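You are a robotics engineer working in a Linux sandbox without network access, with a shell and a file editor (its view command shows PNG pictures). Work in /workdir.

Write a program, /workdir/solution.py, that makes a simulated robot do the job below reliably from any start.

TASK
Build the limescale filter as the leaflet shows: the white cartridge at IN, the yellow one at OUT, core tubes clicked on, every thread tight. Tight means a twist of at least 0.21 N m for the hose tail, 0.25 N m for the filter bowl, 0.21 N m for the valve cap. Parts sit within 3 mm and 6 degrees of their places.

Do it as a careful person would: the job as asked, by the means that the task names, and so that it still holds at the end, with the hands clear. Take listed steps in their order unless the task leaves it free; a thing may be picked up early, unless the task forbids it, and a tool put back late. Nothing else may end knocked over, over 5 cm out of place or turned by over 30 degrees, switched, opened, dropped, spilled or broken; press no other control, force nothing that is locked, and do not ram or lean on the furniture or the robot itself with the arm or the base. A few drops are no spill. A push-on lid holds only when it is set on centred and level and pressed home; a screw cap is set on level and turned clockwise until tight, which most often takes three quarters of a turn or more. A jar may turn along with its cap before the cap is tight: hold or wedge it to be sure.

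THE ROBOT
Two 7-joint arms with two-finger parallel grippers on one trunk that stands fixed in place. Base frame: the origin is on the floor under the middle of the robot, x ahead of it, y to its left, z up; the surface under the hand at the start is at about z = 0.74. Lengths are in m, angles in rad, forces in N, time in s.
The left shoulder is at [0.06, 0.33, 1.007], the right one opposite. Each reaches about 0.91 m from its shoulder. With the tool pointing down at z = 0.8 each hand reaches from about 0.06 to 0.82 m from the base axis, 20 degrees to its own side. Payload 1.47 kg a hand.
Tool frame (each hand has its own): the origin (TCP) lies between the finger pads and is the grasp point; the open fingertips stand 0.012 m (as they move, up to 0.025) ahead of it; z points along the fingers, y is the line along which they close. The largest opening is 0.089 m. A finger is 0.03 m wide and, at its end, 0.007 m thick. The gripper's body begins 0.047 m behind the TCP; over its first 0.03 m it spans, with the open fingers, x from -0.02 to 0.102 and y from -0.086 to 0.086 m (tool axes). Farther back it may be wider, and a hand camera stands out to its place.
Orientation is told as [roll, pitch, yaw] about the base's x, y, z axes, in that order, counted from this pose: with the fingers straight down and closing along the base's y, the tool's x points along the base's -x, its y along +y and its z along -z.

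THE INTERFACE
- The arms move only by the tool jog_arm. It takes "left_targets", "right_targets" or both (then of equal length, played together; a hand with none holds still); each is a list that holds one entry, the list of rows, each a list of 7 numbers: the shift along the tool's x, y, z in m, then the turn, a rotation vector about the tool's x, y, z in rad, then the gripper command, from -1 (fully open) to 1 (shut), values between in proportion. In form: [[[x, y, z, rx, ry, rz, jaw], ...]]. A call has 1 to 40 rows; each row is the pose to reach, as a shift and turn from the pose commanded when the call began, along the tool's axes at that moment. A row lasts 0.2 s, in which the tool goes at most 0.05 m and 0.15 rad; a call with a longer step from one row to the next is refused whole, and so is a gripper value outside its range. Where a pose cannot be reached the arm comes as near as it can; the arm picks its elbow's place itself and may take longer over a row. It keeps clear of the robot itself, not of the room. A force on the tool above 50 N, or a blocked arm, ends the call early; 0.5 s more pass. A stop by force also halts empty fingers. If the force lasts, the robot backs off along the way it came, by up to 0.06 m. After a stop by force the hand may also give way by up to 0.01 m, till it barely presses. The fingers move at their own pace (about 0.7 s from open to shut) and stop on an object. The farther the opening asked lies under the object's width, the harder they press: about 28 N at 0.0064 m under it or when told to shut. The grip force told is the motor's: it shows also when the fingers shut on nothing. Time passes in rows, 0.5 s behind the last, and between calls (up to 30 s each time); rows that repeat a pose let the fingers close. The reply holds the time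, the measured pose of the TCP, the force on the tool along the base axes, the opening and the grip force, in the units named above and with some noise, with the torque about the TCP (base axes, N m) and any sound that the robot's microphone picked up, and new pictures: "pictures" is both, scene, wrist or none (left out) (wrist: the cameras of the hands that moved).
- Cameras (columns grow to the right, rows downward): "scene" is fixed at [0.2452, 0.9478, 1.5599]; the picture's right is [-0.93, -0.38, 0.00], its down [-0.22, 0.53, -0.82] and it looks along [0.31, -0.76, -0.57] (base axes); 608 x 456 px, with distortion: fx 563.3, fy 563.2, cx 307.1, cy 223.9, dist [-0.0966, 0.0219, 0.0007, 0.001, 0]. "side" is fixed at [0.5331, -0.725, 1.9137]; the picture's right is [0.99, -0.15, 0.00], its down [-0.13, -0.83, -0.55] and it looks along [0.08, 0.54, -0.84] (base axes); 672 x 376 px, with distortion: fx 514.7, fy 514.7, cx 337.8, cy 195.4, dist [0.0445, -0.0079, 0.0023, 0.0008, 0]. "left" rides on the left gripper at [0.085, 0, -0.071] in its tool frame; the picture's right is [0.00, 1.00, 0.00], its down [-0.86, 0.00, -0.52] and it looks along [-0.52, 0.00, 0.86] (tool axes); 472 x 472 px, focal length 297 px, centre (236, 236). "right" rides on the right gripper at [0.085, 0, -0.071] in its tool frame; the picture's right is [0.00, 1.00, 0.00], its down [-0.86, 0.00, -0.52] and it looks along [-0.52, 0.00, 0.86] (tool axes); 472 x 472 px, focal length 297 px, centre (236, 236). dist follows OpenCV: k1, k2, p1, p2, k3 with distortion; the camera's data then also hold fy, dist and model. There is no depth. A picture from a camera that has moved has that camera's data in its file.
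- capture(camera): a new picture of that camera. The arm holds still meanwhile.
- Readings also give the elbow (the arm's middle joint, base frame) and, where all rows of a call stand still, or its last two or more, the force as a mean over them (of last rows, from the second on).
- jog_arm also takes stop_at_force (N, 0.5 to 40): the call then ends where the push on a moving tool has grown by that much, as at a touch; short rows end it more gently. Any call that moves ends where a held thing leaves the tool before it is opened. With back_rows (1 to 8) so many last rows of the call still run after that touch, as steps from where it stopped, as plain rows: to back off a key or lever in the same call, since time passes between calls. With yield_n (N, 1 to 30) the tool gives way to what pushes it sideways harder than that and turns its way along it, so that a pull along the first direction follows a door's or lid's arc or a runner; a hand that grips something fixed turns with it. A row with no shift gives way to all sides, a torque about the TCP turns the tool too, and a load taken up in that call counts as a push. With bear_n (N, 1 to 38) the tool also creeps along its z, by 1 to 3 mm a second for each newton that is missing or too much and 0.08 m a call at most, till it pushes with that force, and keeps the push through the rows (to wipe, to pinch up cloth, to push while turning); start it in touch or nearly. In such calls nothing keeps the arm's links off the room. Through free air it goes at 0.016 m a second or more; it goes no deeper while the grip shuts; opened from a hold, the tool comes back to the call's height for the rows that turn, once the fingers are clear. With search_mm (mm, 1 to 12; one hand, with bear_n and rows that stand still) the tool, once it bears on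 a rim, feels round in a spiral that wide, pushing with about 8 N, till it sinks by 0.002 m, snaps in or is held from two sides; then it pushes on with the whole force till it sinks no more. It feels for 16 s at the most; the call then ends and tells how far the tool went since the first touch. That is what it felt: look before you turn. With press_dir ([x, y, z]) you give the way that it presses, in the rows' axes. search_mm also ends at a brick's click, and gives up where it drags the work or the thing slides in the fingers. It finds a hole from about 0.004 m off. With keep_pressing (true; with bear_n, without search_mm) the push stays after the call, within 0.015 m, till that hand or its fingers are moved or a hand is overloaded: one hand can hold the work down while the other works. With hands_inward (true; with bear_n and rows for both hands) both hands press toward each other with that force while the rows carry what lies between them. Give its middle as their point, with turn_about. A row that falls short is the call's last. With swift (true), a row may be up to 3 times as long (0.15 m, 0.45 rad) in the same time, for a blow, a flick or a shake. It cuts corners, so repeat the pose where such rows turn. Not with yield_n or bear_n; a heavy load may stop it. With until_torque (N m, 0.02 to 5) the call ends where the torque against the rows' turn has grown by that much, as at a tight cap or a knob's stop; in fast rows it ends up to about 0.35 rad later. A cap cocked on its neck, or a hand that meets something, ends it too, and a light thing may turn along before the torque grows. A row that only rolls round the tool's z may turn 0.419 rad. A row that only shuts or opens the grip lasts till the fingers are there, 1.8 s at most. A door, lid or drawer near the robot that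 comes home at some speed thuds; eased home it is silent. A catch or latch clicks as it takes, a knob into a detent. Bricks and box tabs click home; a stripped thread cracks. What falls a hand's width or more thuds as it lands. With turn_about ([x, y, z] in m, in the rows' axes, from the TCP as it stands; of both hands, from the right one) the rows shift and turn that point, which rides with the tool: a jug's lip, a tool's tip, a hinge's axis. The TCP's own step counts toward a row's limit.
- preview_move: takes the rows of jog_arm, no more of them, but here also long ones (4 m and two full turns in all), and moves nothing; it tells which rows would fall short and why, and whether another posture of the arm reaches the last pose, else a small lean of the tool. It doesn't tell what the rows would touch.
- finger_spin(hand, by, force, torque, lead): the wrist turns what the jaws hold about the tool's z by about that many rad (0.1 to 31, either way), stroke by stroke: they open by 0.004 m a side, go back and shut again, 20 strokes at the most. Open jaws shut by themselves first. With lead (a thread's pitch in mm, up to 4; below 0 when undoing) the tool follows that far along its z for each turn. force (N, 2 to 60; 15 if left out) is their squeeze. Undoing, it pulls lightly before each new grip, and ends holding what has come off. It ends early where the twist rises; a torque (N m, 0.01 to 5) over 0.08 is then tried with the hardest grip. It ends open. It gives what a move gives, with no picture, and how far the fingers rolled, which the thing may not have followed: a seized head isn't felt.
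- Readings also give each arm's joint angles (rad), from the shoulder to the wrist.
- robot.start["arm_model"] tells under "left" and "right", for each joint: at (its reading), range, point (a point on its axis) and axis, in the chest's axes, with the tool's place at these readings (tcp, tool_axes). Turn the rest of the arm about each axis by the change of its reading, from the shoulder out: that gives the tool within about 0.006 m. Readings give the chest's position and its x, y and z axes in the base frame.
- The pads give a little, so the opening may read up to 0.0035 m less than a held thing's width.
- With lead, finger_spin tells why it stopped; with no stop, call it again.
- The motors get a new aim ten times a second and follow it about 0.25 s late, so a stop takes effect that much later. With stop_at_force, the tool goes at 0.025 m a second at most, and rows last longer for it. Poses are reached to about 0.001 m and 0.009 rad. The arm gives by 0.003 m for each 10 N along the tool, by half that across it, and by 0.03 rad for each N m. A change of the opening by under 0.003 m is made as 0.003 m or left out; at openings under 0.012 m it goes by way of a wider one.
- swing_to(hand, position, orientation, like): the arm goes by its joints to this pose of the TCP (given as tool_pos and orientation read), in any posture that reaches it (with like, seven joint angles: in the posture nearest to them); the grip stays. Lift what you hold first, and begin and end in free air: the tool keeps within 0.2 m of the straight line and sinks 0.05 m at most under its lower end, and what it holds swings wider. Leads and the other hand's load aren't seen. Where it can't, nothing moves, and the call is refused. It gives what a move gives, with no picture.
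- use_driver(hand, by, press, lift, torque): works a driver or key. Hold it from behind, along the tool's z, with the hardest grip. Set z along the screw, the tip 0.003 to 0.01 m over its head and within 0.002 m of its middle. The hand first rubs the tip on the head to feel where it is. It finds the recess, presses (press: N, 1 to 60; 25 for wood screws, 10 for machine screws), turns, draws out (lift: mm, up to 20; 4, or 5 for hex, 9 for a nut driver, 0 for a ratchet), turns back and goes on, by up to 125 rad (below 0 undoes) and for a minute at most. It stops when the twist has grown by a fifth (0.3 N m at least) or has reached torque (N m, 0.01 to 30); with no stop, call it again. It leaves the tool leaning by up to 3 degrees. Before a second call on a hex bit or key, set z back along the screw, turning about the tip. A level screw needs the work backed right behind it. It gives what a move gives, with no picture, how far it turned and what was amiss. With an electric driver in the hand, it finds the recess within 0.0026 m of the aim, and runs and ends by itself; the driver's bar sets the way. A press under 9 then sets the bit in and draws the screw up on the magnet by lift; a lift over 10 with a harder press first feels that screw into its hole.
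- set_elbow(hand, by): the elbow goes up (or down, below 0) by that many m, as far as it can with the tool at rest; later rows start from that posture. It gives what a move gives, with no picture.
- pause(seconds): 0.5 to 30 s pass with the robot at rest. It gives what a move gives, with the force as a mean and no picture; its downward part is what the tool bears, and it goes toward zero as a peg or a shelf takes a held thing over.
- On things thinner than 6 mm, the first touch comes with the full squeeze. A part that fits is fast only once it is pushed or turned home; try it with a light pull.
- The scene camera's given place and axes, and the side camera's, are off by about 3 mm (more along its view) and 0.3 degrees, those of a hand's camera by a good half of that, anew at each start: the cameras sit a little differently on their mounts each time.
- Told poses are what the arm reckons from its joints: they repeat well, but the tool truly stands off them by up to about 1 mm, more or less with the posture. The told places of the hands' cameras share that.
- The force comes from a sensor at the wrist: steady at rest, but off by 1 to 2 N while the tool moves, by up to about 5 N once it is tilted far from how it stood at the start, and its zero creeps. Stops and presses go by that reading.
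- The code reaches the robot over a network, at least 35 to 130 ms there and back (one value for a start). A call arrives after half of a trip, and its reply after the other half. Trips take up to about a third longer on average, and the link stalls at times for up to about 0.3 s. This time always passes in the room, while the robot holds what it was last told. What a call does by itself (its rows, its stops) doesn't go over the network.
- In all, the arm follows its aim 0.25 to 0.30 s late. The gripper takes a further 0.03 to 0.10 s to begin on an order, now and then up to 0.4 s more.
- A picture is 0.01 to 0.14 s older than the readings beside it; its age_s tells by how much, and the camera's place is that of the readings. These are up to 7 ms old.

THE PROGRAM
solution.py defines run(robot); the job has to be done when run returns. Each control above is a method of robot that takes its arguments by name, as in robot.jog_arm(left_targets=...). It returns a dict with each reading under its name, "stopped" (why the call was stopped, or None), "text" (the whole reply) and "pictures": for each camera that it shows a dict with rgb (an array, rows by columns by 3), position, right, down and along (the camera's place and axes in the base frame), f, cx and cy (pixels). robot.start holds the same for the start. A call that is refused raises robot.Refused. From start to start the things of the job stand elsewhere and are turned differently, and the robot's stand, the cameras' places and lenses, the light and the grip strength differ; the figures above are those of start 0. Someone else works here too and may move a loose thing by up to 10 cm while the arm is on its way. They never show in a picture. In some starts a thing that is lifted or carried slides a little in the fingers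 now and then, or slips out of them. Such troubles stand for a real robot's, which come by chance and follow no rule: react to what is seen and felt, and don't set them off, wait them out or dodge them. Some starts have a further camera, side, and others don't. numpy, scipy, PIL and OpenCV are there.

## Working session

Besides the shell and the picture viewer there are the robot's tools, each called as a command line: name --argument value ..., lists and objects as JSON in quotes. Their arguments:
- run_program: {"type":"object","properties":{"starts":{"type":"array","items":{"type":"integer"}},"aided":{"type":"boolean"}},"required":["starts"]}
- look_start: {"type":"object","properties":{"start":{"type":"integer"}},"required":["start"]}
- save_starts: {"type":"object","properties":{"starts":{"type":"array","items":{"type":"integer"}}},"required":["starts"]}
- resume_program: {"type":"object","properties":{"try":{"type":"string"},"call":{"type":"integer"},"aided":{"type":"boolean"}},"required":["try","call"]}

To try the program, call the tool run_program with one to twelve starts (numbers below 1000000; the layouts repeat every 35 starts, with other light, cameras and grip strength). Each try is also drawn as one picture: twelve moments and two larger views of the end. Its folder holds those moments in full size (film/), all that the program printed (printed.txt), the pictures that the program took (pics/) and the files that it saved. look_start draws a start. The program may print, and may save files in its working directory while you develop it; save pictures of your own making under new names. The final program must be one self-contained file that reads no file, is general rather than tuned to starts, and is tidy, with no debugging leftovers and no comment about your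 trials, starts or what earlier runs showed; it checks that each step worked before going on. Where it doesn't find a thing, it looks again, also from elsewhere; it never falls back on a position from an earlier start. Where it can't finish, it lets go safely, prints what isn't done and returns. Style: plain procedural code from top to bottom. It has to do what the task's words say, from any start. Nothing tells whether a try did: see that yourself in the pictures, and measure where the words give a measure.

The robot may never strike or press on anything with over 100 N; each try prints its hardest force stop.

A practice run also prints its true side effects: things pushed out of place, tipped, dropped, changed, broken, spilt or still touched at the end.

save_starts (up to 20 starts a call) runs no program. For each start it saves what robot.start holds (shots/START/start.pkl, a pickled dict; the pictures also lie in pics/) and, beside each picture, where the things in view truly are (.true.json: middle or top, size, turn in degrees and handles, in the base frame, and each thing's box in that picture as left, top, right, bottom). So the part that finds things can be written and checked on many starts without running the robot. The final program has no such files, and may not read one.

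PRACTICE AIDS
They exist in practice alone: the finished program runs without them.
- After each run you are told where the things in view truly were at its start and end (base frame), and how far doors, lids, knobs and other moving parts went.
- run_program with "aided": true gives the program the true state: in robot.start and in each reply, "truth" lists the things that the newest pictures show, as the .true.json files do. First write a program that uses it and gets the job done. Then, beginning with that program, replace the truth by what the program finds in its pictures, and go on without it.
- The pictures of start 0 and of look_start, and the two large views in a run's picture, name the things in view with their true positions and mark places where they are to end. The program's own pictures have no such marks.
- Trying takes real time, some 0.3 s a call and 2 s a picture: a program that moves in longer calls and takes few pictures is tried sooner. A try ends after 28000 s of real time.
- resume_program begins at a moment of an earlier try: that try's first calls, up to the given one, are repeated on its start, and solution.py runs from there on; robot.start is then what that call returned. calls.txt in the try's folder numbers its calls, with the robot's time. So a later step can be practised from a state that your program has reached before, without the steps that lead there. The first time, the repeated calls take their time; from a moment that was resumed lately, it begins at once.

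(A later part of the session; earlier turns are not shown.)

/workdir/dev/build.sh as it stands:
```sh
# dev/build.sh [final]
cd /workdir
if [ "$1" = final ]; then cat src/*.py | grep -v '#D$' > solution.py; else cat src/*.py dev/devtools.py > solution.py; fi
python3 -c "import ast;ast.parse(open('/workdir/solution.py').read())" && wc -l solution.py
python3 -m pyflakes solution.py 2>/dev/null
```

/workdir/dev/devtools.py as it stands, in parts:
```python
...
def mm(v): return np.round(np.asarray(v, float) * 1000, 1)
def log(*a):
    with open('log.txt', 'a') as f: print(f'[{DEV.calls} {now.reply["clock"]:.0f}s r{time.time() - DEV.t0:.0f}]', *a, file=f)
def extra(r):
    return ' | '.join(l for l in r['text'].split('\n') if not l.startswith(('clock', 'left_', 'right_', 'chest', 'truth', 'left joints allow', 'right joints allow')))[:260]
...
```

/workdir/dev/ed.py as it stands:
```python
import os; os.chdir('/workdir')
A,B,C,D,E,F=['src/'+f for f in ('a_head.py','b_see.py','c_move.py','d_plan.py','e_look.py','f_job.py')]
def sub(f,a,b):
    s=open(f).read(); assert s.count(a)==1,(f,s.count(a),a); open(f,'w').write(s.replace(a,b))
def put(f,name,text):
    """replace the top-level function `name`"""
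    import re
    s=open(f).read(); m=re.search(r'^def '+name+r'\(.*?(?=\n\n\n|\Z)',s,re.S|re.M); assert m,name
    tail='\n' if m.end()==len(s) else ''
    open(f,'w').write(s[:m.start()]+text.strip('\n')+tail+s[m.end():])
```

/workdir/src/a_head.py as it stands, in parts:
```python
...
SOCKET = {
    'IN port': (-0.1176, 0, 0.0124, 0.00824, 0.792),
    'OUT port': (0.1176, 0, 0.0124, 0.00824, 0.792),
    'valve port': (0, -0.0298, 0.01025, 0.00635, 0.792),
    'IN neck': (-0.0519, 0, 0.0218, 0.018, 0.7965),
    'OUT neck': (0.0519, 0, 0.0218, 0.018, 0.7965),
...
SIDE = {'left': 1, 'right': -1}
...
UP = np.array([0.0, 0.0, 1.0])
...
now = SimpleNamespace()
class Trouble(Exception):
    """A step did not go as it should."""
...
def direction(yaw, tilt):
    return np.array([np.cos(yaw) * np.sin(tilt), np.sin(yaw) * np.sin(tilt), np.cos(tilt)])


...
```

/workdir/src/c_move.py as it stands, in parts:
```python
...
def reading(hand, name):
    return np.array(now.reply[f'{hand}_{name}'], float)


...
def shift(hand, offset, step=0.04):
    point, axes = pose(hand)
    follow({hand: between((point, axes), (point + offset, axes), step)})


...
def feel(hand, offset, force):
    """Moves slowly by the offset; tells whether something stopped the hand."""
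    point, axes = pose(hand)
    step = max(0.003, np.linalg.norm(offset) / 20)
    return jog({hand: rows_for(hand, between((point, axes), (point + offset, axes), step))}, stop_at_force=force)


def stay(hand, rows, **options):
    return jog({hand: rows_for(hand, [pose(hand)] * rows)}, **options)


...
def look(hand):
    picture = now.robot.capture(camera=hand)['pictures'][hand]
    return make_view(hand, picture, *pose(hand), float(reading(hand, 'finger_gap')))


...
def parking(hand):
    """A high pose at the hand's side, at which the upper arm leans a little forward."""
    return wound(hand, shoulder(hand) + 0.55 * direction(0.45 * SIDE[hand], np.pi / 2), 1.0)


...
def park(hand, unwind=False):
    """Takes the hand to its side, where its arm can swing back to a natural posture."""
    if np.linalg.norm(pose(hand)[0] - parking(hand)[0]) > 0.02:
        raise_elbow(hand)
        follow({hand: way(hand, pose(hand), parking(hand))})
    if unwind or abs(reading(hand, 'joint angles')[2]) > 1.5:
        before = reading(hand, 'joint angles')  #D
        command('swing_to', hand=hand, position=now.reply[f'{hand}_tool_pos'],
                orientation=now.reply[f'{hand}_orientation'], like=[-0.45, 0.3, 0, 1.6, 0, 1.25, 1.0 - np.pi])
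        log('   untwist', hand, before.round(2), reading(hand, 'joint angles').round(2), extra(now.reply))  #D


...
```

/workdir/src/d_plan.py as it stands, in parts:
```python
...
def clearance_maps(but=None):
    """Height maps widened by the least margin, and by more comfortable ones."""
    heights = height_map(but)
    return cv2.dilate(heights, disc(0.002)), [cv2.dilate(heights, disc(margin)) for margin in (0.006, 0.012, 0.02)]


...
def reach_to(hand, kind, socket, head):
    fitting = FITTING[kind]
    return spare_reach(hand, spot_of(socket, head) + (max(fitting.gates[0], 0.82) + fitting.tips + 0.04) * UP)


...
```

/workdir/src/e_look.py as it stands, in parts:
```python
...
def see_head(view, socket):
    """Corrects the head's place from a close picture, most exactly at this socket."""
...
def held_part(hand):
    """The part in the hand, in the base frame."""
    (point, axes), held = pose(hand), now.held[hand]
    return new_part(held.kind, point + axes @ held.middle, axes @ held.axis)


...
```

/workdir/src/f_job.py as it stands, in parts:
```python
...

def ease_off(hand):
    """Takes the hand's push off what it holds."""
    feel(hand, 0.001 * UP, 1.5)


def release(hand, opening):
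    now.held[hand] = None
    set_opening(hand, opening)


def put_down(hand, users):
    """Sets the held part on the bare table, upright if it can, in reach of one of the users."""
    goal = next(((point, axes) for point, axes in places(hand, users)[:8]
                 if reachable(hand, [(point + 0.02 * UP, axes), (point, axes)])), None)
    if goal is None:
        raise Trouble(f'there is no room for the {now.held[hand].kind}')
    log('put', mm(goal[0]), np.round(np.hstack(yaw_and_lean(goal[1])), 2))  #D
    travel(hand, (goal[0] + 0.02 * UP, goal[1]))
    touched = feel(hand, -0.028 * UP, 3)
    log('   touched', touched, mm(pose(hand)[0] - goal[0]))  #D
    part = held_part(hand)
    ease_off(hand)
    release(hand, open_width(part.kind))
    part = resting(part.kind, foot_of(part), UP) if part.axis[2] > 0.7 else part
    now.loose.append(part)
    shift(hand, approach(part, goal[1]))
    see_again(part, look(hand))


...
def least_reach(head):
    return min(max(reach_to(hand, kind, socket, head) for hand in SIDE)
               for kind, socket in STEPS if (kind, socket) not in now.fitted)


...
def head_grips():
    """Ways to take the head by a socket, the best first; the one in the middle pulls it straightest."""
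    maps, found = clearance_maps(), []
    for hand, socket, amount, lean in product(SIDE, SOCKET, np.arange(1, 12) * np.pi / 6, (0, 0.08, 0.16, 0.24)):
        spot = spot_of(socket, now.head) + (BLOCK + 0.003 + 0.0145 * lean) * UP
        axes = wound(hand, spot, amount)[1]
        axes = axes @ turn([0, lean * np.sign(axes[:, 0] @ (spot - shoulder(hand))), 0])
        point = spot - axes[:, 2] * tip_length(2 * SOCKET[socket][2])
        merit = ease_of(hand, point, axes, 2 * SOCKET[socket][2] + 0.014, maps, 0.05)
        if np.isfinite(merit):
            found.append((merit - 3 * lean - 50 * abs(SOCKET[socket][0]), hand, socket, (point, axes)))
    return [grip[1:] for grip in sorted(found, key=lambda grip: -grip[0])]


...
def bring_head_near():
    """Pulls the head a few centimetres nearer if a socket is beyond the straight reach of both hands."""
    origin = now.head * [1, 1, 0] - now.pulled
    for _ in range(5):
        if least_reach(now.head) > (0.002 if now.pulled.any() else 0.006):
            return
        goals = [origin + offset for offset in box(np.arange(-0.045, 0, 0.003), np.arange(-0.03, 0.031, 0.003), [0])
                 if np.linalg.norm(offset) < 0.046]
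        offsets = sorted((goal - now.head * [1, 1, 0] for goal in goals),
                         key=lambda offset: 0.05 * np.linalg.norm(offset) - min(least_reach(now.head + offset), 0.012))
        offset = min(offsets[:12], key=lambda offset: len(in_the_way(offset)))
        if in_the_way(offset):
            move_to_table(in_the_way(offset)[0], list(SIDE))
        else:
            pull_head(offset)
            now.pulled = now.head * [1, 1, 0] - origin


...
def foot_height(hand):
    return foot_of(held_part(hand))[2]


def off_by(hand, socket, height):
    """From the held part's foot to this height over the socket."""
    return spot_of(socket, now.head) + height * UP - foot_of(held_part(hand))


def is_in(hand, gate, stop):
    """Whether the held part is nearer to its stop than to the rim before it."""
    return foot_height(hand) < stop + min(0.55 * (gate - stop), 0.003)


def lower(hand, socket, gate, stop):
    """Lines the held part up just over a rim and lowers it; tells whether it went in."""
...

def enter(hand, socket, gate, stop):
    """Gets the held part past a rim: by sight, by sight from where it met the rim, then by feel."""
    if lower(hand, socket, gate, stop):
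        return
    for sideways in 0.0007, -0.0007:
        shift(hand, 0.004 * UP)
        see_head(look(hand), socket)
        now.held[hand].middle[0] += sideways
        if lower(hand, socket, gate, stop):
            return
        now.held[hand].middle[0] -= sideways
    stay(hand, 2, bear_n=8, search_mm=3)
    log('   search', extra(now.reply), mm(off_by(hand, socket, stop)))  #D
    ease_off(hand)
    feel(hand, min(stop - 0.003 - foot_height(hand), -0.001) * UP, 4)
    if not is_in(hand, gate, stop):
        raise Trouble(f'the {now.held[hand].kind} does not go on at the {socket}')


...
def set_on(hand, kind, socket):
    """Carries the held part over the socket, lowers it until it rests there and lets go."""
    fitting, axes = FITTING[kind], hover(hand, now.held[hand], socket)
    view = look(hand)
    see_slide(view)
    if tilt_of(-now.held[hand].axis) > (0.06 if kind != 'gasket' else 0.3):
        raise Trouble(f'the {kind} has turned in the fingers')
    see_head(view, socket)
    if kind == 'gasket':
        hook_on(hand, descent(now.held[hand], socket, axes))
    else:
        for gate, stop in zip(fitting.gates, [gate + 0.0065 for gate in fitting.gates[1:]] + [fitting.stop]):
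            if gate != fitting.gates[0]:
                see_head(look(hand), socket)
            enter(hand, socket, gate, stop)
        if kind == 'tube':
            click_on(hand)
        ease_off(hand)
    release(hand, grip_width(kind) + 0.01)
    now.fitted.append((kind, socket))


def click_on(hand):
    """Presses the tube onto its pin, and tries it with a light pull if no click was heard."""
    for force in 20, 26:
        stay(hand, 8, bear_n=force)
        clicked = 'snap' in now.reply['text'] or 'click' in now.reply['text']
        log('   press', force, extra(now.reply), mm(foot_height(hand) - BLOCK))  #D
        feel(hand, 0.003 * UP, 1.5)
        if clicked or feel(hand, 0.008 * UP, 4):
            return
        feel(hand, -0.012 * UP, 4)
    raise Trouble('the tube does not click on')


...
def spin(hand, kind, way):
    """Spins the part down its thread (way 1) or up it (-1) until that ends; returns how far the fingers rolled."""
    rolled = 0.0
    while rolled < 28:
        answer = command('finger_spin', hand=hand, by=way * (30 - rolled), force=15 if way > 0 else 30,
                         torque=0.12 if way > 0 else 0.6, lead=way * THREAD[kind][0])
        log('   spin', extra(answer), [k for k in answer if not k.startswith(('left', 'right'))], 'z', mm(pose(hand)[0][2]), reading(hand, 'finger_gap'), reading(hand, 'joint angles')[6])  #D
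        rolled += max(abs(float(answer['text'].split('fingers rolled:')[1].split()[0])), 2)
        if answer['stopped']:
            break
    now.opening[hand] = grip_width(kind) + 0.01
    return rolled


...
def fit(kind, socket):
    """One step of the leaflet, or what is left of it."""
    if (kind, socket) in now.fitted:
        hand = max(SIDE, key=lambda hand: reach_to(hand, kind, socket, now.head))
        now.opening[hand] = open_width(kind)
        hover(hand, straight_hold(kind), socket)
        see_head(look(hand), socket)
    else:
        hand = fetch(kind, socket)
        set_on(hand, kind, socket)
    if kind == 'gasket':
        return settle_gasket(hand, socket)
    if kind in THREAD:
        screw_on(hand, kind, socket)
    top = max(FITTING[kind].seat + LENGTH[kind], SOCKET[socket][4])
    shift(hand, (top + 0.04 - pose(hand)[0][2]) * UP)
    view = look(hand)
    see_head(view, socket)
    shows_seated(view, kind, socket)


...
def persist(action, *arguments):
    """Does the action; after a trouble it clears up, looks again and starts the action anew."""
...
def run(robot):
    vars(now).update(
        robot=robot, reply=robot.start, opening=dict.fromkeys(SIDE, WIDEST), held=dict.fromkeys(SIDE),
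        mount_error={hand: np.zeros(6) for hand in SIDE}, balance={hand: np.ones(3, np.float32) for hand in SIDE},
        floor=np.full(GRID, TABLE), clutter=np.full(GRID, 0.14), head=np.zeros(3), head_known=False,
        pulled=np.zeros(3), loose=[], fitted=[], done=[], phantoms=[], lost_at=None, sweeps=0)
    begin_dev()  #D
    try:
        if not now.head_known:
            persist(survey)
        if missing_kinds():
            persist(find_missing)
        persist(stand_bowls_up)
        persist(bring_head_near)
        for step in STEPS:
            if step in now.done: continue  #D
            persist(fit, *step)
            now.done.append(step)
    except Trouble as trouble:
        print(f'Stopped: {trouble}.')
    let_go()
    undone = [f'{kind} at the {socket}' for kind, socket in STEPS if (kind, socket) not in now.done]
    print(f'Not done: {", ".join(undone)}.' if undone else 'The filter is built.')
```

```bash
cd /workdir; for s in 93 73; do echo == $s; grep -E "=====|spin|tighten|TROUB|NOTE|lower|search|seated|hooked|tips|rubbed|untw|END|press|slide" runs/023_start$s/log.txt | grep -v "fit cap\|fit tail\|fit valve\|fit strai" | cut -c1-290 | sed "s/\['clock[^]]*\]//"; done
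```

```text
== 93
[0 0s r0] ===== survey
[37 46s r116] ===== stand_bowls_up
[90 159s r289] ===== bring_head_near
[100 173s r314] ===== fit gasket IN neck
[112 189s r345]    slide [-0.1  0.8 -0.4] [-0.006 -0.001 -1.   ] [1.35 0.88 0.61 0.17 0.03]
[114 193s r353]    hooked [-0.4 -1.1  1.4] [ 0.6  1.5 -2.6]
[118 197s r361]    seated gasket [0.2 0.3 0. ] 1.0 [0.73 0.3 ]
[118 197s r361] ===== fit gasket OUT neck
[151 247s r458]    slide [-0.   0.  -0.2] [ 0.011 -0.004 -1.   ] [1.28 1.07 0.79 0.08 0.01]
[153 251s r469]    hooked [-0.  -2.   1.8] [ 1.1  2.4 -2.6]
[157 254s r478]    seated gasket [ 0.3  0.4 -0.7] 0.87 [0.78 0.34]
[157 254s r478] ===== fit tube IN neck
[168 270s r504]    slide [ 0.  -0.5 -0.5] [ 0.006  0.003 -1.   ] [0.99 0.8  0.76 0.75 0.8 ]
[170 273s r510]    lower gate 0.7935 [ 0.3 -0.1 -3.3] [-0.2  0.2 -2. ] True [ 0.5  0.1 -0.1] [-0.11 -0.02  0.  ]
[171 273s r517]    NOTE heard: snap
[171 275s r517]    press 20 heard: snap -0.5
[175 280s r528] TROUBLE the left hand did not get where it was sent
[176 281s r529] ===== fit tube IN neck
[181 284s r534]    seated tube [ 0.2 -0.1 -0.3] 0.94 [0.67 1.  ]
[181 284s r535] ===== fit tube OUT neck
[191 300s r563]    slide [-0.   0.5  0.2] [ 0.006 -0.005 -1.   ] [1.03 0.87 0.79 0.83 0.83]
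[196 305s r575]    lower gate 0.7935 [-0.   0.4 -3.2] [-0.3 -0.4  0.7] False [-0.5  0.4  3.2] [-0.04  0.04  0.  ]
[197 305s r582]    NOTE heard: snap
[197 308s r582]    press 20 heard: snap -0.3
[201 312s r594] TROUBLE the left hand did not get where it was sent
[202 313s r595] ===== fit tube OUT neck
[207 316s r601]    seated tube [ 0.1 -0.1 -0.2] 0.97 [0.73 1.  ]
[207 316s r602] ===== fit white cartridge IN neck
[225 357s r676]    untwist right [ 1.76 -0.52 -1.93  1.59 -0.49  1.38 -1.81] [-0.46  0.25  0.01  1.61 -0.    1.28 -2.14] 
[236 378s r715]    slide [ 0.1 -0.  -0.8] [ 0.016 -0.003 -1.   ] [1.02 0.61 0.64 0.73 0.71]
[241 388s r738]    lower gate 0.856 [-0.5 -0.1 -3.6] [-0.3  0.8 -0.1] True [0.5 0.3 1.1] [-0.05  0.01  0.  ]
[245 392s r748]    seated white cartridge [ 0.5 -0.8  1.1] 0.73 [0.52 1.  ]
[245 392s r748] ===== fit yellow cartridge OUT neck
[255 406s r770]    slide [ 0.1  0.1 -0.3] [ 0.007  0.001 -1.   ] [1.43 0.98 0.83 0.87 0.94]
[260 415s r787]    lower gate 0.856 [ 0.5 -0.2 -3. ] [-0.8 -0.1 -0.2] True [0.  0.4 0.6] [-0.09  0.01  0.  ]
[264 418s r794]    seated yellow cartridge [0.6 0.3 0.8] 0.76 [0.62 1.  ]
[264 418s r794] ===== fit ring IN neck
[289 454s r861]    slide [-0.1 -0.4 -0.3] [ 0.007 -0.    -1.   ] [0.95 0.86 0.25 0.44 0.45]
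[292 459s r873]    lower gate 0.856 [ 0.2 -0.2 -3.3] [-0.3  0.2 -0. ] True [0.1 0.2 1. ] [-0.03 -0.01  0.01]
[296 462s r882]    seated ring [-0.3  0.4 -0.4] 0.87 [0.55 1.  ]
[296 462s r882] ===== fit ring OUT neck
[307 477s r909]    slide [-0.  -0.8 -0.5] [-0.005 -0.007 -1.   ] [0.91 0.22 0.29 0.43 0.46]
[312 482s r923]    lower gate 0.856 [ 0.5  0.8 -3.4] [-0.2  0.   0.7] False [-0.8  0.4  3.9] [-0.02  0.01  0.03]
[316 486s r932]    seated ring [-0.1  0.8 -0.6] 0.95 [0.64 1.  ]
[316 486s r932] ===== fit bowl IN neck
[326 501s r963]    slide [-0.2 -0.9  1.3] [ 0.012  0.002 -1.   ] [0.85 0.7  0.56 0.51 0.4 ]
[331 509s r983]    lower gate 0.857 [-0.1 -0.7 -3.5] [0.  0.6 3.1] False [0.2 0.5 0.1] [-0.07  0.01  0.02]
[337 514s r998]    lower gate 0.7965 [-0.3 -0.4 -4. ] [-0.5 -0.4 -3.2] True [0.2 0.5 1. ] [-0.07 -0.04  0.01]
[342 518s r1009]    lower gate 0.7965 [-0.2 -0.  -3.8] [-0.8  0.2 -3.4] True [-0.1  0.7  0.4] [-0.09 -0.02  0.02]
[349 525s r1026]    lower gate 0.7965 [-0.2  0.5 -3.9] [-0.5 -0.4 -3. ] True [0.1 0.5 0.7] [-0.07 -0.09  0.02]
[350 525s r1056]    NOTE the left tool went since the first touch: [-0.0006, -0.0012, -0.0031] | stopped in row 2 (left hand): it sank and bears again, or is held from two sides; the commanded pose is now the measured one
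[350 532s r1056]    search the left tool went since the first touch: [-0.0006, -0.0012, -0.0031] | stopped in row 2 (left hand): it sank and bears again, or is held from two sides; the commanded pose is now the measured one [-0.   0.6  0.2]
[358 610s r1311]    spin fingers rolled: 18.466 | strokes: 8 | stopped: the twist at the wrist rose to the torque asked for ['stopped', 'text', 'clock', 'chest position', 'chest axes', 'fingers rolled', 'strokes', 'pictures'] z 853.1 0.0648 -1.436
[364 618s r1340]    tighten zero 0.020 0.69 0.68 [-9.9  1.5 10. ] z 852.1
[368 621s r1353]    seated bowl [ 0.2  0.5 -3.4] 0.63 [0.07 1.  ]
[368 621s r1353] ===== fit bowl OUT neck
[378 638s r1384]    slide [ 0.1 -0.2  0.9] [-0.003 -0.003 -1.   ] [0.98 0.88 0.82 0.66 0.67]
[383 643s r1398]    lower gate 0.857 [-0.4 -0.4 -3.3] [ -0.8   0.  -52.5] True [-0.6  0.8  0.2] [-0.11 -0.1   0.03]
[390 649s r1416]    lower gate 0.857 [ 0.2 -0.1 -3.2] [ -0.6   0.1 -53.6] True [-0.8  0.7  1. ] [-0.09 -0.12  0.02]
[397 656s r1435]    lower gate 0.857 [ 0.3 -0.6 -3.6] [ -0.2  -0.5 -53.3] True [-0.5  0.4  0.9] [-0.09 -0.15  0.02]
[398 656s r1461]    NOTE the left tool went since the first touch: [0.0011, -0.0007, -0.0587] | stopped in row 2 (left hand): it sank and bears again, or is held from two sides; the commanded pose is now the measured one
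[398 662s r1461]    search the left tool went since the first touch: [0.0011, -0.0007, -0.0587] | stopped in row 2 (left hand): it sank and bears again, or is held from two sides; the commanded pose is now the measured one [-1.6 -0.1  6.1]
[403 666s r1481]    lower gate 0.7965 [-0.1 -0.2 -2.9] [-1.4  0.3 -3. ] True [0.1 0.4 1.1] [-0.12 -0.13  0.01]
[408 670s r1498]    lower gate 0.7965 [-0.  -0.2 -4.1] [-0.8 -0.1 -3.2] True [-0.1  0.5  0.6] [-0.11 -0.1   0.02]
[415 676s r1516]    lower gate 0.7965 [ 0.7 -1.  -3.5] [-0.6  0.6 -2.8] True [0.  0.3 0.6] [-0.1  -0.09  0.01]
[416 676s r1568]    NOTE the left tool went since the first touch: [0.002, 0.0009, -0.003] | stopped in row 2 (left hand): it sank and bears again, or is held from two sides; the commanded pose is now the measured one
[416 685s r1568]    search the left tool went since the first touch: [0.002, 0.0009, -0.003] | stopped in row 2 (left hand): it sank and bears again, or is held from two sides; the commanded pose is now the measured one [-2.9 -0.6  0.2]
[424 694s r1835] END real 1835
== 73
[0 0s r0] ===== survey
[33 41s r104] ===== stand_bowls_up
[47 78s r175] ===== bring_head_near
[47 78s r175] ===== fit gasket IN neck
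[60 96s r207]    NOTE stopped in row 4 (left hand): the held thing left the tool; the commanded pose is now the measured one
[60 97s r207] TROUBLE the part slipped out of the fingers
[70 107s r222] ===== fit gasket IN neck
[84 126s r253]    slide [ 0.  -0.9 -0.7] [ 0.009 -0.001 -1.   ] [1.27 1.16 0.54 0.21 0.11]
[86 130s r260]    hooked [-0.1 -2.9  0.7] [-5.3  4.2 -2.6]
[90 134s r271]    seated gasket [-0.6 -0.1 -0.1] 1.0 [0.68 0.28]
[90 134s r271] ===== fit gasket OUT neck
[104 153s r304]    slide [-0.1 -0.2  0.5] [-0.008 -0.003 -1.   ] [ 1.31  1.21  0.78  0.19 -0.01]
[107 158s r317]    hooked [-0.5  1.6  0.4] [-0.6 -2.8 -1.1]
[111 161s r326]    seated gasket [-0.5 -0.5  0.1] 0.6 [0.66 0.25]
[116 168s r336]    gasket tips 783.7 0.0468 True
[119 171s r341]    seated gasket [-0.5 -0.5  0.1] 0.71 [0.66 0.25]
[119 171s r341] ===== fit tube IN neck
[133 193s r375]    slide [ 0.  -0.1  0.1] [ 0.017  0.008 -1.   ] [0.97 0.86 0.74 0.64 0.71]
[138 198s r388]    lower gate 0.7935 [-0.1  0.4 -3.1] [ 0.1 -0.3  0.8] True [0.1 0.2 1. ] [-0.06 -0.03  0.  ]
[139 198s r395]    NOTE heard: snap
[139 201s r395]    press 20 heard: snap -0.2
[144 205s r408]    seated tube [-0.  -0.1 -0.8] 0.91 [0.73 1.  ]
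[144 205s r408] ===== fit tube OUT neck
[155 224s r440]    slide [-0.  -0.  -0.3] [ 0.016 -0.004 -1.   ] [0.86 0.6  0.64 0.67 0.74]
[160 230s r454]    lower gate 0.7935 [ 0.7  0.3 -3.4] [-0.2 -0.6  1.6] True [-0.4 -0.4  1.1] [ 0.06 -0.11  0.  ]
[161 230s r462]    NOTE heard: snap
[161 232s r462]    press 20 heard: snap -1.3
[165 237s r476] TROUBLE the right hand did not get where it was sent
[166 238s r477] ===== fit tube OUT neck
[171 240s r483]    seated tube [-0.  -0.1 -1.3] 0.85 [0.56 1.  ]
[171 240s r483] ===== fit white cartridge IN neck
[181 254s r509]    slide [ 0.1 -0.5  0.3] [-0.004  0.    -1.   ] [0.98 0.93 0.77 0.8  0.81]
[184 261s r524]    lower gate 0.856 [-0.  -0.2 -3.7] [-0.3 -0.4  0.5] False [-0.4 -0.7  3.3] [ 0.02 -0.01  0.01]
[188 264s r531]    seated white cartridge [0.7 0.7 0.4] 0.69 [0.64 1.  ]
[188 264s r531] ===== fit yellow cartridge OUT neck
[214 312s r620]    slide [0.  1.  2.1] [-0.006 -0.001 -1.   ] [1.25 1.13 0.88 0.72 0.75]
[217 319s r638]    lower gate 0.856 [ 0.  -0.2 -3.7] [-0.5  0.6  2.1] False [-0.5 -0.5  1.9] [ 0.   -0.05 -0.01]
[221 322s r646]    seated yellow cartridge [ 0.8 -0.5  0.4] 0.73 [0.63 1.  ]
[221 322s r646] ===== fit ring IN neck
[258 384s r752]    slide [-0.1 -0.  -0.3] [-0.011  0.003 -1.   ] [0.99 0.88 0.33 0.34 0.35]
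[260 387s r761]    lower gate 0.856 [ 0.1  0.2 -3.3] [ 0.  -0.6  0.9] True [ 0.2 -0.5  1.5] [ 0.11 -0.02  0.  ]
[264 391s r769]    seated ring [-0.8 -0.2 -0.9] 0.9 [0.85 1.  ]
[264 391s r769] ===== fit ring OUT neck
[274 406s r792]    slide [-0.   0.4  0.3] [ 0.006 -0.002 -1.   ] [1.04 0.94 0.33 0.48 0.48]
[279 411s r803]    lower gate 0.856 [ 0.7  0.5 -2.8] [-0.6 -0.8  0.8] False [ 0.  -0.4  2.5] [0.1  0.02 0.01]
[283 414s r811]    seated ring [ 0.1  0.4 -1.2] 0.87 [0.77 1.  ]
[283 414s r811] ===== fit bowl IN neck
[294 434s r848]    slide [-0.  -0.8  0.2] [-0.015 -0.005 -1.   ] [1.18 1.04 0.97 0.83 0.7 ]
[299 444s r869]    lower gate 0.857 [-0.5  0.2 -3.6] [0.2 0.2 3.5] False [-0.2  0.3 -0.7] [-0.06 -0.02 -0.01]
[305 449s r883]    lower gate 0.7965 [-0.4 -0.3 -3.4] [ 0.1  0.2 -2.6] True [-0.2  0.5  0.6] [-0.02  0.02 -0.02]
[312 455s r901]    lower gate 0.7965 [-0.2 -0.5 -3.5] [-0.   0.  -2.6] True [-0.2  0.6  0.4] [-0.05  0.   -0.01]
[317 459s r916]    lower gate 0.7965 [ 0.   0.1 -3.5] [-0.2  0.4 -2.5] True [0.3 0.5 0.4] [-0.06  0.07  0.01]
[318 476s r1019]    search the left tool went since the first touch: [-0.0014, 0.0014, -0.0031] [1.3 0.5 0.5]
[325 545s r1238]    spin fingers rolled: 17.279 | strokes: 7 ['stopped', 'text', 'clock', 'chest position', 'chest axes', 'fingers rolled', 'strokes', 'pictures'] z 854.1 0.0644 -2.512
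[326 567s r1328]    spin fingers rolled: 1.466 | strokes: 3 | stopped: the twist at the wrist rose to the torque asked for ['stopped', 'text', 'clock', 'chest position', 'chest axes', 'fingers rolled', 'strokes', 'pictures'] z 853.7 0.0644 -1.141
[336 578s r1362]    tighten zero -0.010 0.29 0.48 [-6.1  2.1  9.2] z 852.2
[340 582s r1377]    seated bowl [-0.1  0.5 -3.6] 0.7 [0.13 1.  ]
[340 582s r1377] ===== fit bowl OUT neck
[354 604s r1419]    slide [ 0.2  1.1 -0.5] [ 0.01  -0.001 -1.   ] [1.1  1.02 0.94 0.86 0.69]
[359 612s r1439]    lower gate 0.857 [-0.   0.3 -3.3] [-0.4  0.4  3.7] False [-0.1 -0.3 -0.6] [ 0.06 -0.02  0.01]
[365 617s r1453]    lower gate 0.7965 [ 0.2  0.4 -3.4] [-0.2 -0.3 -2. ] True [ 0.2 -0.1  0.1] [0.05 0.04 0.  ]
[368 620s r1463]    lower gate 0.7965 [-0.3 -0.1 -3.3] [-0.1 -0.  -1.2] True [-0.6  0.  -0.8] [0.04 0.02 0.  ]
[376 690s r1688]    spin fingers rolled: 17.628 | strokes: 7 ['stopped', 'text', 'clock', 'chest position', 'chest axes', 'fingers rolled', 'strokes', 'pictures'] z 854.3 0.0648 2.621
[377 711s r1763]    spin fingers rolled: 1.082 | strokes: 3 | stopped: the twist at the wrist rose to the torque asked for ['stopped', 'text', 'clock', 'chest position', 'chest axes', 'fingers rolled', 'strokes', 'pictures'] z 854.3 0.0644 0.977
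[383 719s r1790]    tighten zero 0.010 0.35 0.51 [-4.2 -4.7  9.7] z 852.4
[385 720s r1803] END real 1803
```

```bash
cd /workdir; sed -n '168,182p' runs/023_start93/calls.txt | cut -c1-250; grep -A3 "^\[171 " runs/023_start93/log.txt | cut -c1-200; ls runs/023_start93 runs/023_start93/st | head -40
```

```text
168 270.1 s capture
169 271.2 s jog_arm
170 273.0 s jog_arm
171 275.2 s jog_arm
172 276.3 s jog_arm
173 277.1 s jog_arm
174 279.2 s jog_arm
175 280.3 s jog_arm
176 281.3 s jog_arm
177 281.5 s preview_move
178 282.8 s jog_arm
179 282.8 s capture
180 284.0 s jog_arm
181 284.1 s capture
182 284.5 s preview_move
[171 273s r517]    NOTE heard: snap
[171 275s r517]    press 20 heard: snap -0.5
[175 280s r528] TROUBLE the left hand did not get where it was sent
[176 281s r529] ===== fit tube IN neck
[179 283s r532]    head 0.74 [0.5 0.2 0. ] [ 0. -0.  0.] yaw 4.6718
runs/023_start93:
calls.txt
film
film.png
lk
log.txt
ov
pics
printed.txt
solution.py
st

runs/023_start93/st:
0000.pkl
0037.pkl
0090.pkl
0100.pkl
0118.pkl
0157.pkl
0176.pkl
0181.pkl
0202.pkl
0207.pkl
0245.pkl
0264.pkl
0296.pkl
0316.pkl
0368.pkl
```

View /workdir/runs/023_start93/film.png

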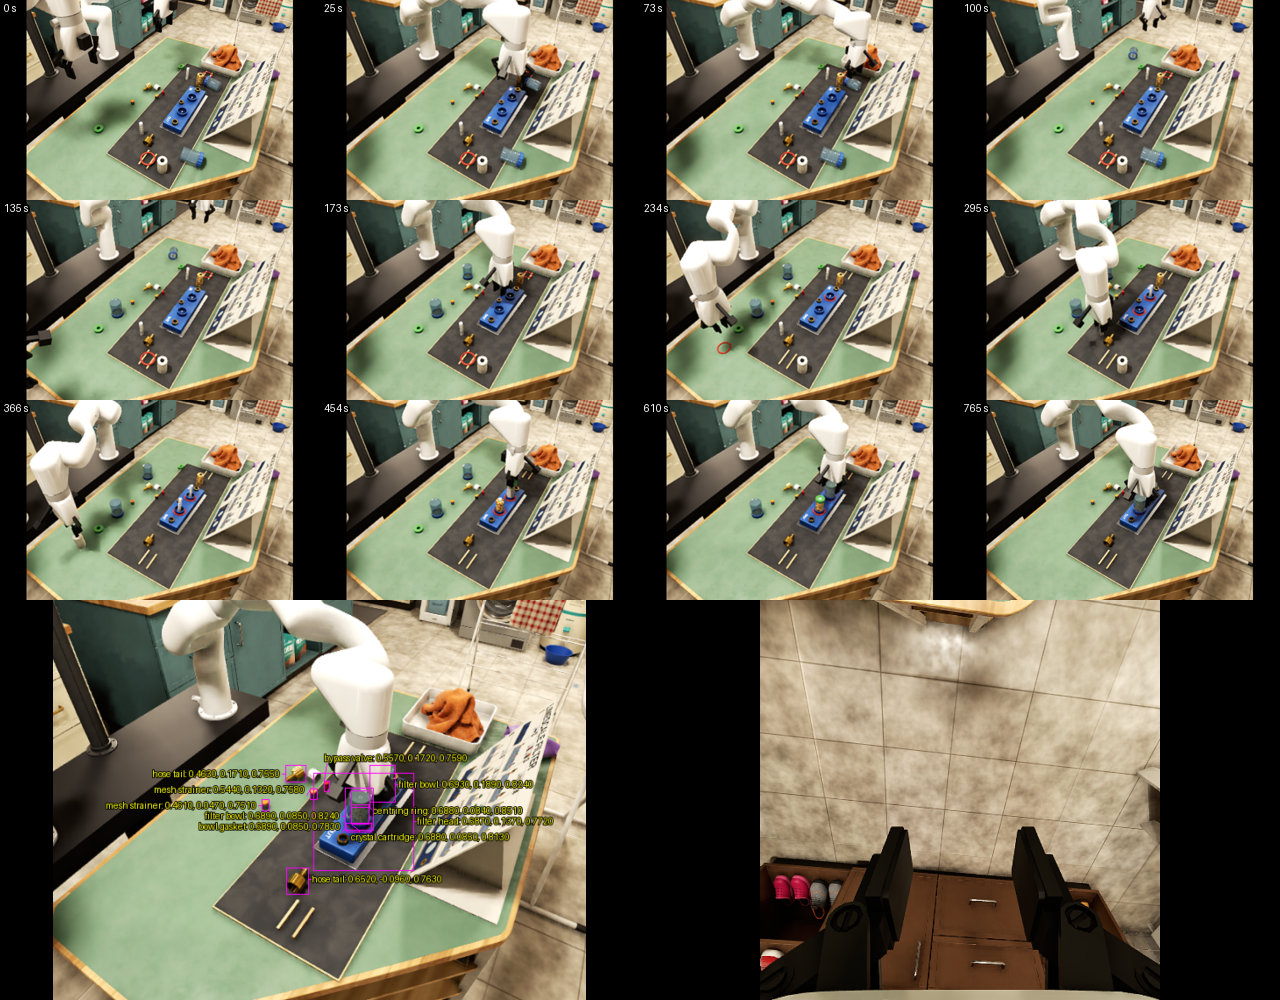

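```bash
cd /workdir/dev; cat > p4.py <<'E'
from ed import *
sub(C,"direction(0.45 * SIDE[hand], np.pi / 2)","direction(0.35 * SIDE[hand], np.pi / 2)")
sub(C,"like=[-0.45, 0.3,","like=[-0.35, 0.3,")
put(F,'ease_off','''def ease_off(hand):
    """Takes the push off after pressing."""
    stay(hand, 7, bear_n=1)
''')
sub(F,'''    part = held_part(hand)
    ease_off(hand)
''','''    part = held_part(hand)
''')
sub(F,'''            click_on(hand)
        ease_off(hand)
''','''            click_on(hand)
''')
sub(F,'''        feel(hand, 0.003 * UP, 1.5)
        if clicked''','''        ease_off(hand)
        log('   eased', reading(hand, 'contact_force'))  #D
        if clicked''')
sub(F,'''    feel(hand, 0.003 * UP, 1.5)
    set_opening''','''    ease_off(hand)
    log('   eased', reading(hand, 'contact_force'))  #D
    set_opening''')
sub(F,'''        ease_off(hand)
        release(hand, grip''','''        release(hand, grip''')
put(F,'enter','''def enter(hand, socket, gate, stop):
    """Gets the held part past a rim: by sight, and by feel if it meets the rim."""
    for attempt in range(3):
        if attempt:
            shift(hand, (gate + 0.006 - foot_height(hand)) * UP)
            see_head(look(hand), socket)
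        if lower(hand, socket, gate, stop):
            return
        stay(hand, 2, bear_n=8, search_mm=3)
        log('   search', extra(now.reply)[:70], mm(off_by(hand, socket, stop)), reading(hand, 'contact_force'))  #D
        ease_off(hand)
        feel(hand, min(stop - 0.003 - foot_height(hand), -0.001) * UP, 4)
        if is_in(hand, gate, stop):
            now.head = now.head - off_by(hand, socket, stop) * [0.7, 0.7, 0]  # the search drags the head along
            return
    raise Trouble(f'the {now.held[hand].kind} does not go on at the {socket}')
''')
sub(F,"rolled += max(abs(float(answer['text'].split('fingers rolled:')[1].split()[0])), 2)","rolled += max(abs(answer['fingers rolled']), 0 if answer['stopped'] else 2)")
sub(F,"extra(answer), [k for k in answer if not k.startswith(('left', 'right'))], 'z'","extra(answer), 'z'")
sub(F,'''    """One step of the leaflet, or what is left of it."""
''','''    """One step of the leaflet, or what is left of it."""
    bring_head_near()
''')
sub(F,"        persist(bring_head_near)\n","")
sub(F,'''    return min(max(reach_to(hand, kind, socket, head) for hand in SIDE)
               for kind, socket in STEPS if (kind, socket) not in now.fitted)''','''    return min(max(reach_to(hand, kind, socket, head) for hand in SIDE)
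               for kind, socket in STEPS if (kind, socket) not in now.done)''')
sub(F,'''    maps, found = clearance_maps(), []
    for hand, socket, amount, lean in product(SIDE, SOCKET,''','''    maps, found = clearance_maps(), []
    bare = [name for name in SOCKET if all(socket != name or kind in ('valve', 'strainer') for kind, socket in now.fitted)]
    for hand, socket, amount, lean in product(SIDE, bare,''')
sub(F,"if least_reach(now.head) > (0.002 if now.pulled.any() else 0.006):","log('   reach', mm(least_reach(now.head)), mm(now.pulled)) if least_reach(now.head) < 0.01 else None  #D\n        if least_reach(now.head) > (0.002 if now.pulled.any() or now.fitted else 0.008):")
E
python3 p4.py && cd .. && sh dev/build.sh
cat > dev/options.json <<'E'
{"troubles":12,"real":4200}
E
```

```text
1931 solution.py
```

run_program --starts '[94,91,102,98]'

```text
start 94: the program ran to its end; ended at 1364 s after 693 calls; force stops 0; side effects: scale bowl1 on the floor; picture: runs/024_start94/film.png
truly, at the start (base frame, m): filter head middle [0.736, 0.079, 0.772], turned 90.0 degrees; mesh strainer middle [0.561, 0.147, 0.758], turned -117.0 degrees; bowl gasket middle [0.69, 0.382, 0.757], turned -90.0 degrees; string cartridge middle [0.657, -0.13, 0.779], turned -131.0 degrees; centring ring middle [0.473, 0.372, 0.746], turned -137.0 degrees; mesh strainer middle [0.547, -0.021, 0.758], turned -138.0 degrees; bowl gasket middle [0.69, -0.218, 0.757], turned -90.0 degrees; crystal cartridge middle [0.662, 0.284, 0.779], turned 44.0 degrees; centring ring middle [0.592, -0.256, 0.753], turned 147.0 degrees; bypass valve middle [0.466, 0.161, 0.752], turned -12.0 degrees; hose tail middle [0.562, 0.211, 0.763], turned -177.0 degrees;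 core tube middle [0.605, 0.297, 0.784], turned -90.0 degrees; filter bowl middle [0.765, 0.317, 0.786], turned -90.0 degrees; hose tail middle [0.59, -0.058, 0.771], turned -90.0 degrees; core tube middle [0.605, -0.133, 0.784], turned -90.0 degrees; filter bowl middle [0.791, -0.164, 0.774], turned -142.0 degrees
truly, at the end (base frame, m): filter head middle [0.692, 0.094, 0.772], turned 88.0 degrees; mesh strainer middle [0.685, -0.024, 0.792], turned -25.0 degrees; bowl gasket middle [0.69, 0.146, 0.783], turned -60.0 degrees; string cartridge middle [0.687, 0.042, 0.813], turned 109.0 degrees; centring ring middle [0.69, 0.146, 0.851], turned -156.0 degrees; mesh strainer middle [0.691, 0.212, 0.792], turned -116.0 degrees; bowl gasket middle [0.687, 0.042, 0.783], turned 51.0 degrees; crystal cartridge middle [0.689, 0.146, 0.813], turned -28.0 degrees; centring ring middle [0.687, 0.042, 0.851], turned -165.0 degrees; bypass valve middle [0.718, 0.093, 0.793], turned -17.0 degrees; hose tail middle [0.684, -0.024, 0.806], turned -95.0 degrees; core tube middle [0.689, 0.146, 0.818], turned -162.0 degrees; filter bowl middle [0.686, 0.042, 0.824], turned 109.0 degrees; hose tail middle [0.691, 0.212, 0.806], turned -72.0 degrees; core tube middle [0.686, 0.042, 0.818], turned -164.0 degrees; filter bowl middle [1.056, -0.641, 0.027], turned 74.0 degrees
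Trouble: the part slipped out of the fingers.
Trouble: the bowl cannot be reached.
Trouble: no bowl was found.
Trouble: no bowl was found.
Trouble: no bowl was found.
Trouble: no bowl was found.
Trouble: no bowl was found.
Stopped: the same step went wrong again and again.
Not done: bowl at the OUT neck.

start 91: the program ran to its end; ended at 1186 s after 526 calls; force stops 0; side effects: none; picture: runs/024_start91/film.png
truly, at the start (base frame, m): filter head middle [0.639, 0.111, 0.772], turned 84.0 degrees; mesh strainer middle [0.41, 0.036, 0.751], turned -55.0 degrees; bowl gasket middle [0.64, 0.382, 0.757], turned -90.0 degrees; string cartridge middle [0.67, -0.139, 0.779], turned 122.0 degrees; centring ring middle [0.497, 0.35, 0.753], turned 73.0 degrees; mesh strainer middle [0.428, 0.098, 0.751], turned -144.0 degrees; bowl gasket middle [0.64, -0.218, 0.757], turned -90.0 degrees; crystal cartridge middle [0.602, 0.307, 0.779], turned 7.0 degrees; centring ring middle [0.533, -0.284, 0.751], turned 25.0 degrees; bypass valve middle [0.507, 0.151, 0.759], turned 32.0 degrees; hose tail middle [0.467, 0.001, 0.756], turned -89.0 degrees; core tube middle [0.555, 0.297, 0.784], turned -90.0 degrees; filter bowl middle [0.715, 0.317, 0.786], turned -90.0 degrees; hose tail middle [0.517, -0.068, 0.763], turned -97.0 degrees; core tube middle [0.555, -0.133, 0.784], turned -90.0 degrees; filter bowl middle [0.741, -0.13, 0.774], turned 93.0 degrees
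truly, at the end (base frame, m): filter head middle [0.638, 0.112, 0.772], turned 83.0 degrees; mesh strainer middle [0.62, -0.005, 0.792], turned -87.0 degrees; bowl gasket middle [0.641, 0.164, 0.783], turned -156.0 degrees; string cartridge middle [0.628, 0.061, 0.813], turned 154.0 degrees; centring ring middle [0.641, 0.163, 0.851], turned 54.0 degrees; mesh strainer middle [0.649, 0.23, 0.792], turned -130.0 degrees; bowl gasket middle [0.627, 0.061, 0.783], turned -35.0 degrees; crystal cartridge middle [0.641, 0.164, 0.813], turned -3.0 degrees; centring ring middle [0.627, 0.061, 0.851], turned -120.0 degrees; bypass valve middle [0.663, 0.108, 0.793], turned 16.0 degrees; hose tail middle [0.649, 0.229, 0.806], turned 62.0 degrees; core tube middle [0.64, 0.164, 0.819], turned -98.0 degrees; filter bowl middle [0.64, 0.164, 0.824], turned -113.0 degrees; hose tail middle [0.619, -0.005, 0.806], turned 152.0 degrees; core tube middle [0.627, 0.061, 0.819], turned -58.0 degrees; filter bowl middle [0.627, 0.061, 0.824], turned -116.0 degrees
Trouble: the ring is not where it was.
The filter is built.

start 102: the program ran to its end; ended at 481 s after 273 calls; force stops 0; side effects: none; picture: runs/024_start102/film.png
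truly, at the start (base frame, m): filter head middle [0.663, 0.001, 0.772], turned 92.0 degrees; mesh strainer middle [0.424, 0.062, 0.751], turned 110.0 degrees; bowl gasket middle [0.64, 0.282, 0.757], turned -90.0 degrees; string cartridge middle [0.61, -0.243, 0.779], turned -91.0 degrees; centring ring middle [0.476, 0.28, 0.751], turned -131.0 degrees; mesh strainer middle [0.477, 0.106, 0.751], turned -36.0 degrees; bowl gasket middle [0.64, -0.318, 0.757], turned -90.0 degrees; crystal cartridge middle [0.6, 0.21, 0.779], turned -101.0 degrees; centring ring middle [0.403, -0.397, 0.746], turned -160.0 degrees; bypass valve middle [0.409, -0.116, 0.752], turned 169.0 degrees; hose tail middle [0.546, 0.051, 0.763], turned 53.0 degrees; core tube middle [0.555, 0.197, 0.784], turned -90.0 degrees; filter bowl middle [0.715, 0.217, 0.786], turned -90.0 degrees; hose tail middle [0.526, -0.159, 0.763], turned 21.0 degrees; core tube middle [0.555, -0.233, 0.784], turned -90.0 degrees; filter bowl middle [0.503, -0.231, 0.772], turned -81.0 degrees
truly, at the end (base frame, m): filter head middle [0.656, 0.003, 0.772], turned 92.0 degrees; mesh strainer middle [0.655, -0.116, 0.792], turned 83.0 degrees; bowl gasket middle [0.64, 0.282, 0.757], turned -90.0 degrees; string cartridge middle [0.61, -0.243, 0.779], turned -91.0 degrees; centring ring middle [0.474, 0.28, 0.75], turned -132.0 degrees; mesh strainer middle [0.648, 0.12, 0.792], turned -25.0 degrees; bowl gasket middle [0.64, -0.318, 0.757], turned -90.0 degrees; crystal cartridge middle [0.6, 0.21, 0.779], turned -101.0 degrees; centring ring middle [0.403, -0.397, 0.746], turned -160.0 degrees; bypass valve middle [0.682, 0.004, 0.793], turned 178.0 degrees; hose tail middle [0.409, 0.225, 0.764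], turned -68.0 degrees; core tube middle [0.555, 0.197, 0.784], turned -90.0 degrees; filter bowl middle [0.715, 0.217, 0.786], turned -90.0 degrees; hose tail middle [0.409, 0.148, 0.764], turned 147.0 degrees; core tube middle [0.555, -0.233, 0.784], turned -90.0 degrees; filter bowl middle [0.522, -0.475, 0.779], turned 90.0 degrees
Trouble: the cap is not where it was.
Trouble: the tail is not where it was.
Trouble: the tail was met too early.
Trouble: the left hand did not get where it was sent.
Trouble: the left hand did not get where it was sent.
Trouble: the left hand did not get where it was sent.
Trouble: the left hand did not get where it was sent.
Stopped: the same step went wrong again and again.
Trouble: the left hand did not get where it was sent.
Trouble: the left hand did not get where it was sent.
Trouble: the left hand did not get where it was sent.
Not done: tail at the IN port, tail at the OUT port, gasket at the IN neck, gasket at the OUT neck, tube at the IN neck, tube at the OUT neck, white cartridge at the IN neck, yellow cartridge at the OUT neck, ring at the IN neck, ring at the OUT neck, bowl at the IN neck, bowl at the OUT neck.

start 98: the program ran to its end; ended at 1327 s after 623 calls; force stops 0; side effects: none; picture: runs/024_start98/film.png
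truly, at the start (base frame, m): filter head middle [0.651, 0.082, 0.772], turned -90.0 degrees; mesh strainer middle [0.419, 0.046, 0.751], turned 95.0 degrees; bowl gasket middle [0.64, 0.382, 0.757], turned -90.0 degrees; string cartridge middle [0.646, -0.151, 0.779], turned -67.0 degrees; centring ring middle [0.549, 0.364, 0.753], turned 21.0 degrees; mesh strainer middle [0.511, 0.04, 0.758], turned 159.0 degrees; bowl gasket middle [0.64, -0.218, 0.757], turned -90.0 degrees; crystal cartridge middle [0.648, 0.293, 0.779], turned -75.0 degrees; centring ring middle [0.483, -0.21, 0.753], turned 152.0 degrees; bypass valve middle [0.47, 0.224, 0.746], turned -87.0 degrees; hose tail middle [0.413, 0.171, 0.756], turned -111.0 degrees; core tube middle [0.555, 0.297, 0.784], turned -90.0 degrees; filter bowl middle [0.729, 0.314, 0.774], turned -90.0 degrees; hose tail middle [0.497, -0.05, 0.763], turned 157.0 degrees; core tube middle [0.555, -0.133, 0.784], turned -90.0 degrees; filter bowl middle [0.775, -0.173, 0.772], turned 34.0 degrees
truly, at the end (base frame, m): filter head middle [0.643, 0.085, 0.772], turned -89.0 degrees; bowl gasket middle [0.646, 0.137, 0.783], turned -148.0 degrees; string cartridge middle [0.647, 0.137, 0.813], turned -13.0 degrees; centring ring middle [0.646, 0.137, 0.851], turned -5.0 degrees; bowl gasket middle [0.649, 0.033, 0.783], turned -35.0 degrees; crystal cartridge middle [0.648, 0.033, 0.813], turned -89.0 degrees; centring ring middle [0.648, 0.034, 0.851], turned 26.0 degrees; hose tail middle [0.649, -0.033, 0.806], turned 153.0 degrees; core tube middle [0.646, 0.137, 0.819], turned -106.0 degrees; filter bowl middle [0.646, 0.137, 0.824], turned 52.0 degrees; hose tail middle [0.645, 0.203, 0.806], turned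 168.0 degrees; core tube middle [0.648, 0.033, 0.819], turned -85.0 degrees; filter bowl middle [0.648, 0.033, 0.824], turned 90.0 degrees; valve cap middle [0.617, 0.085, 0.795], turned 112.0 degrees; orange t-shirt middle [0.683, 0.584, 0.778], its own corners (two of the hem, then the upper outer ends) [[0.624, 0.578, 0.745], [0.667, 0.581, 0.745], [0.715, 0.483, 0.745], [0.638, 0.658, 0.747]], the middle of its top edge [0.771, 0.573, 0.745], 21% lying open; white laundry tray middle [0.68, 0.575, 0.762], turned -90.0 degrees
Trouble: the cap is not where it was.
The filter is built.
```

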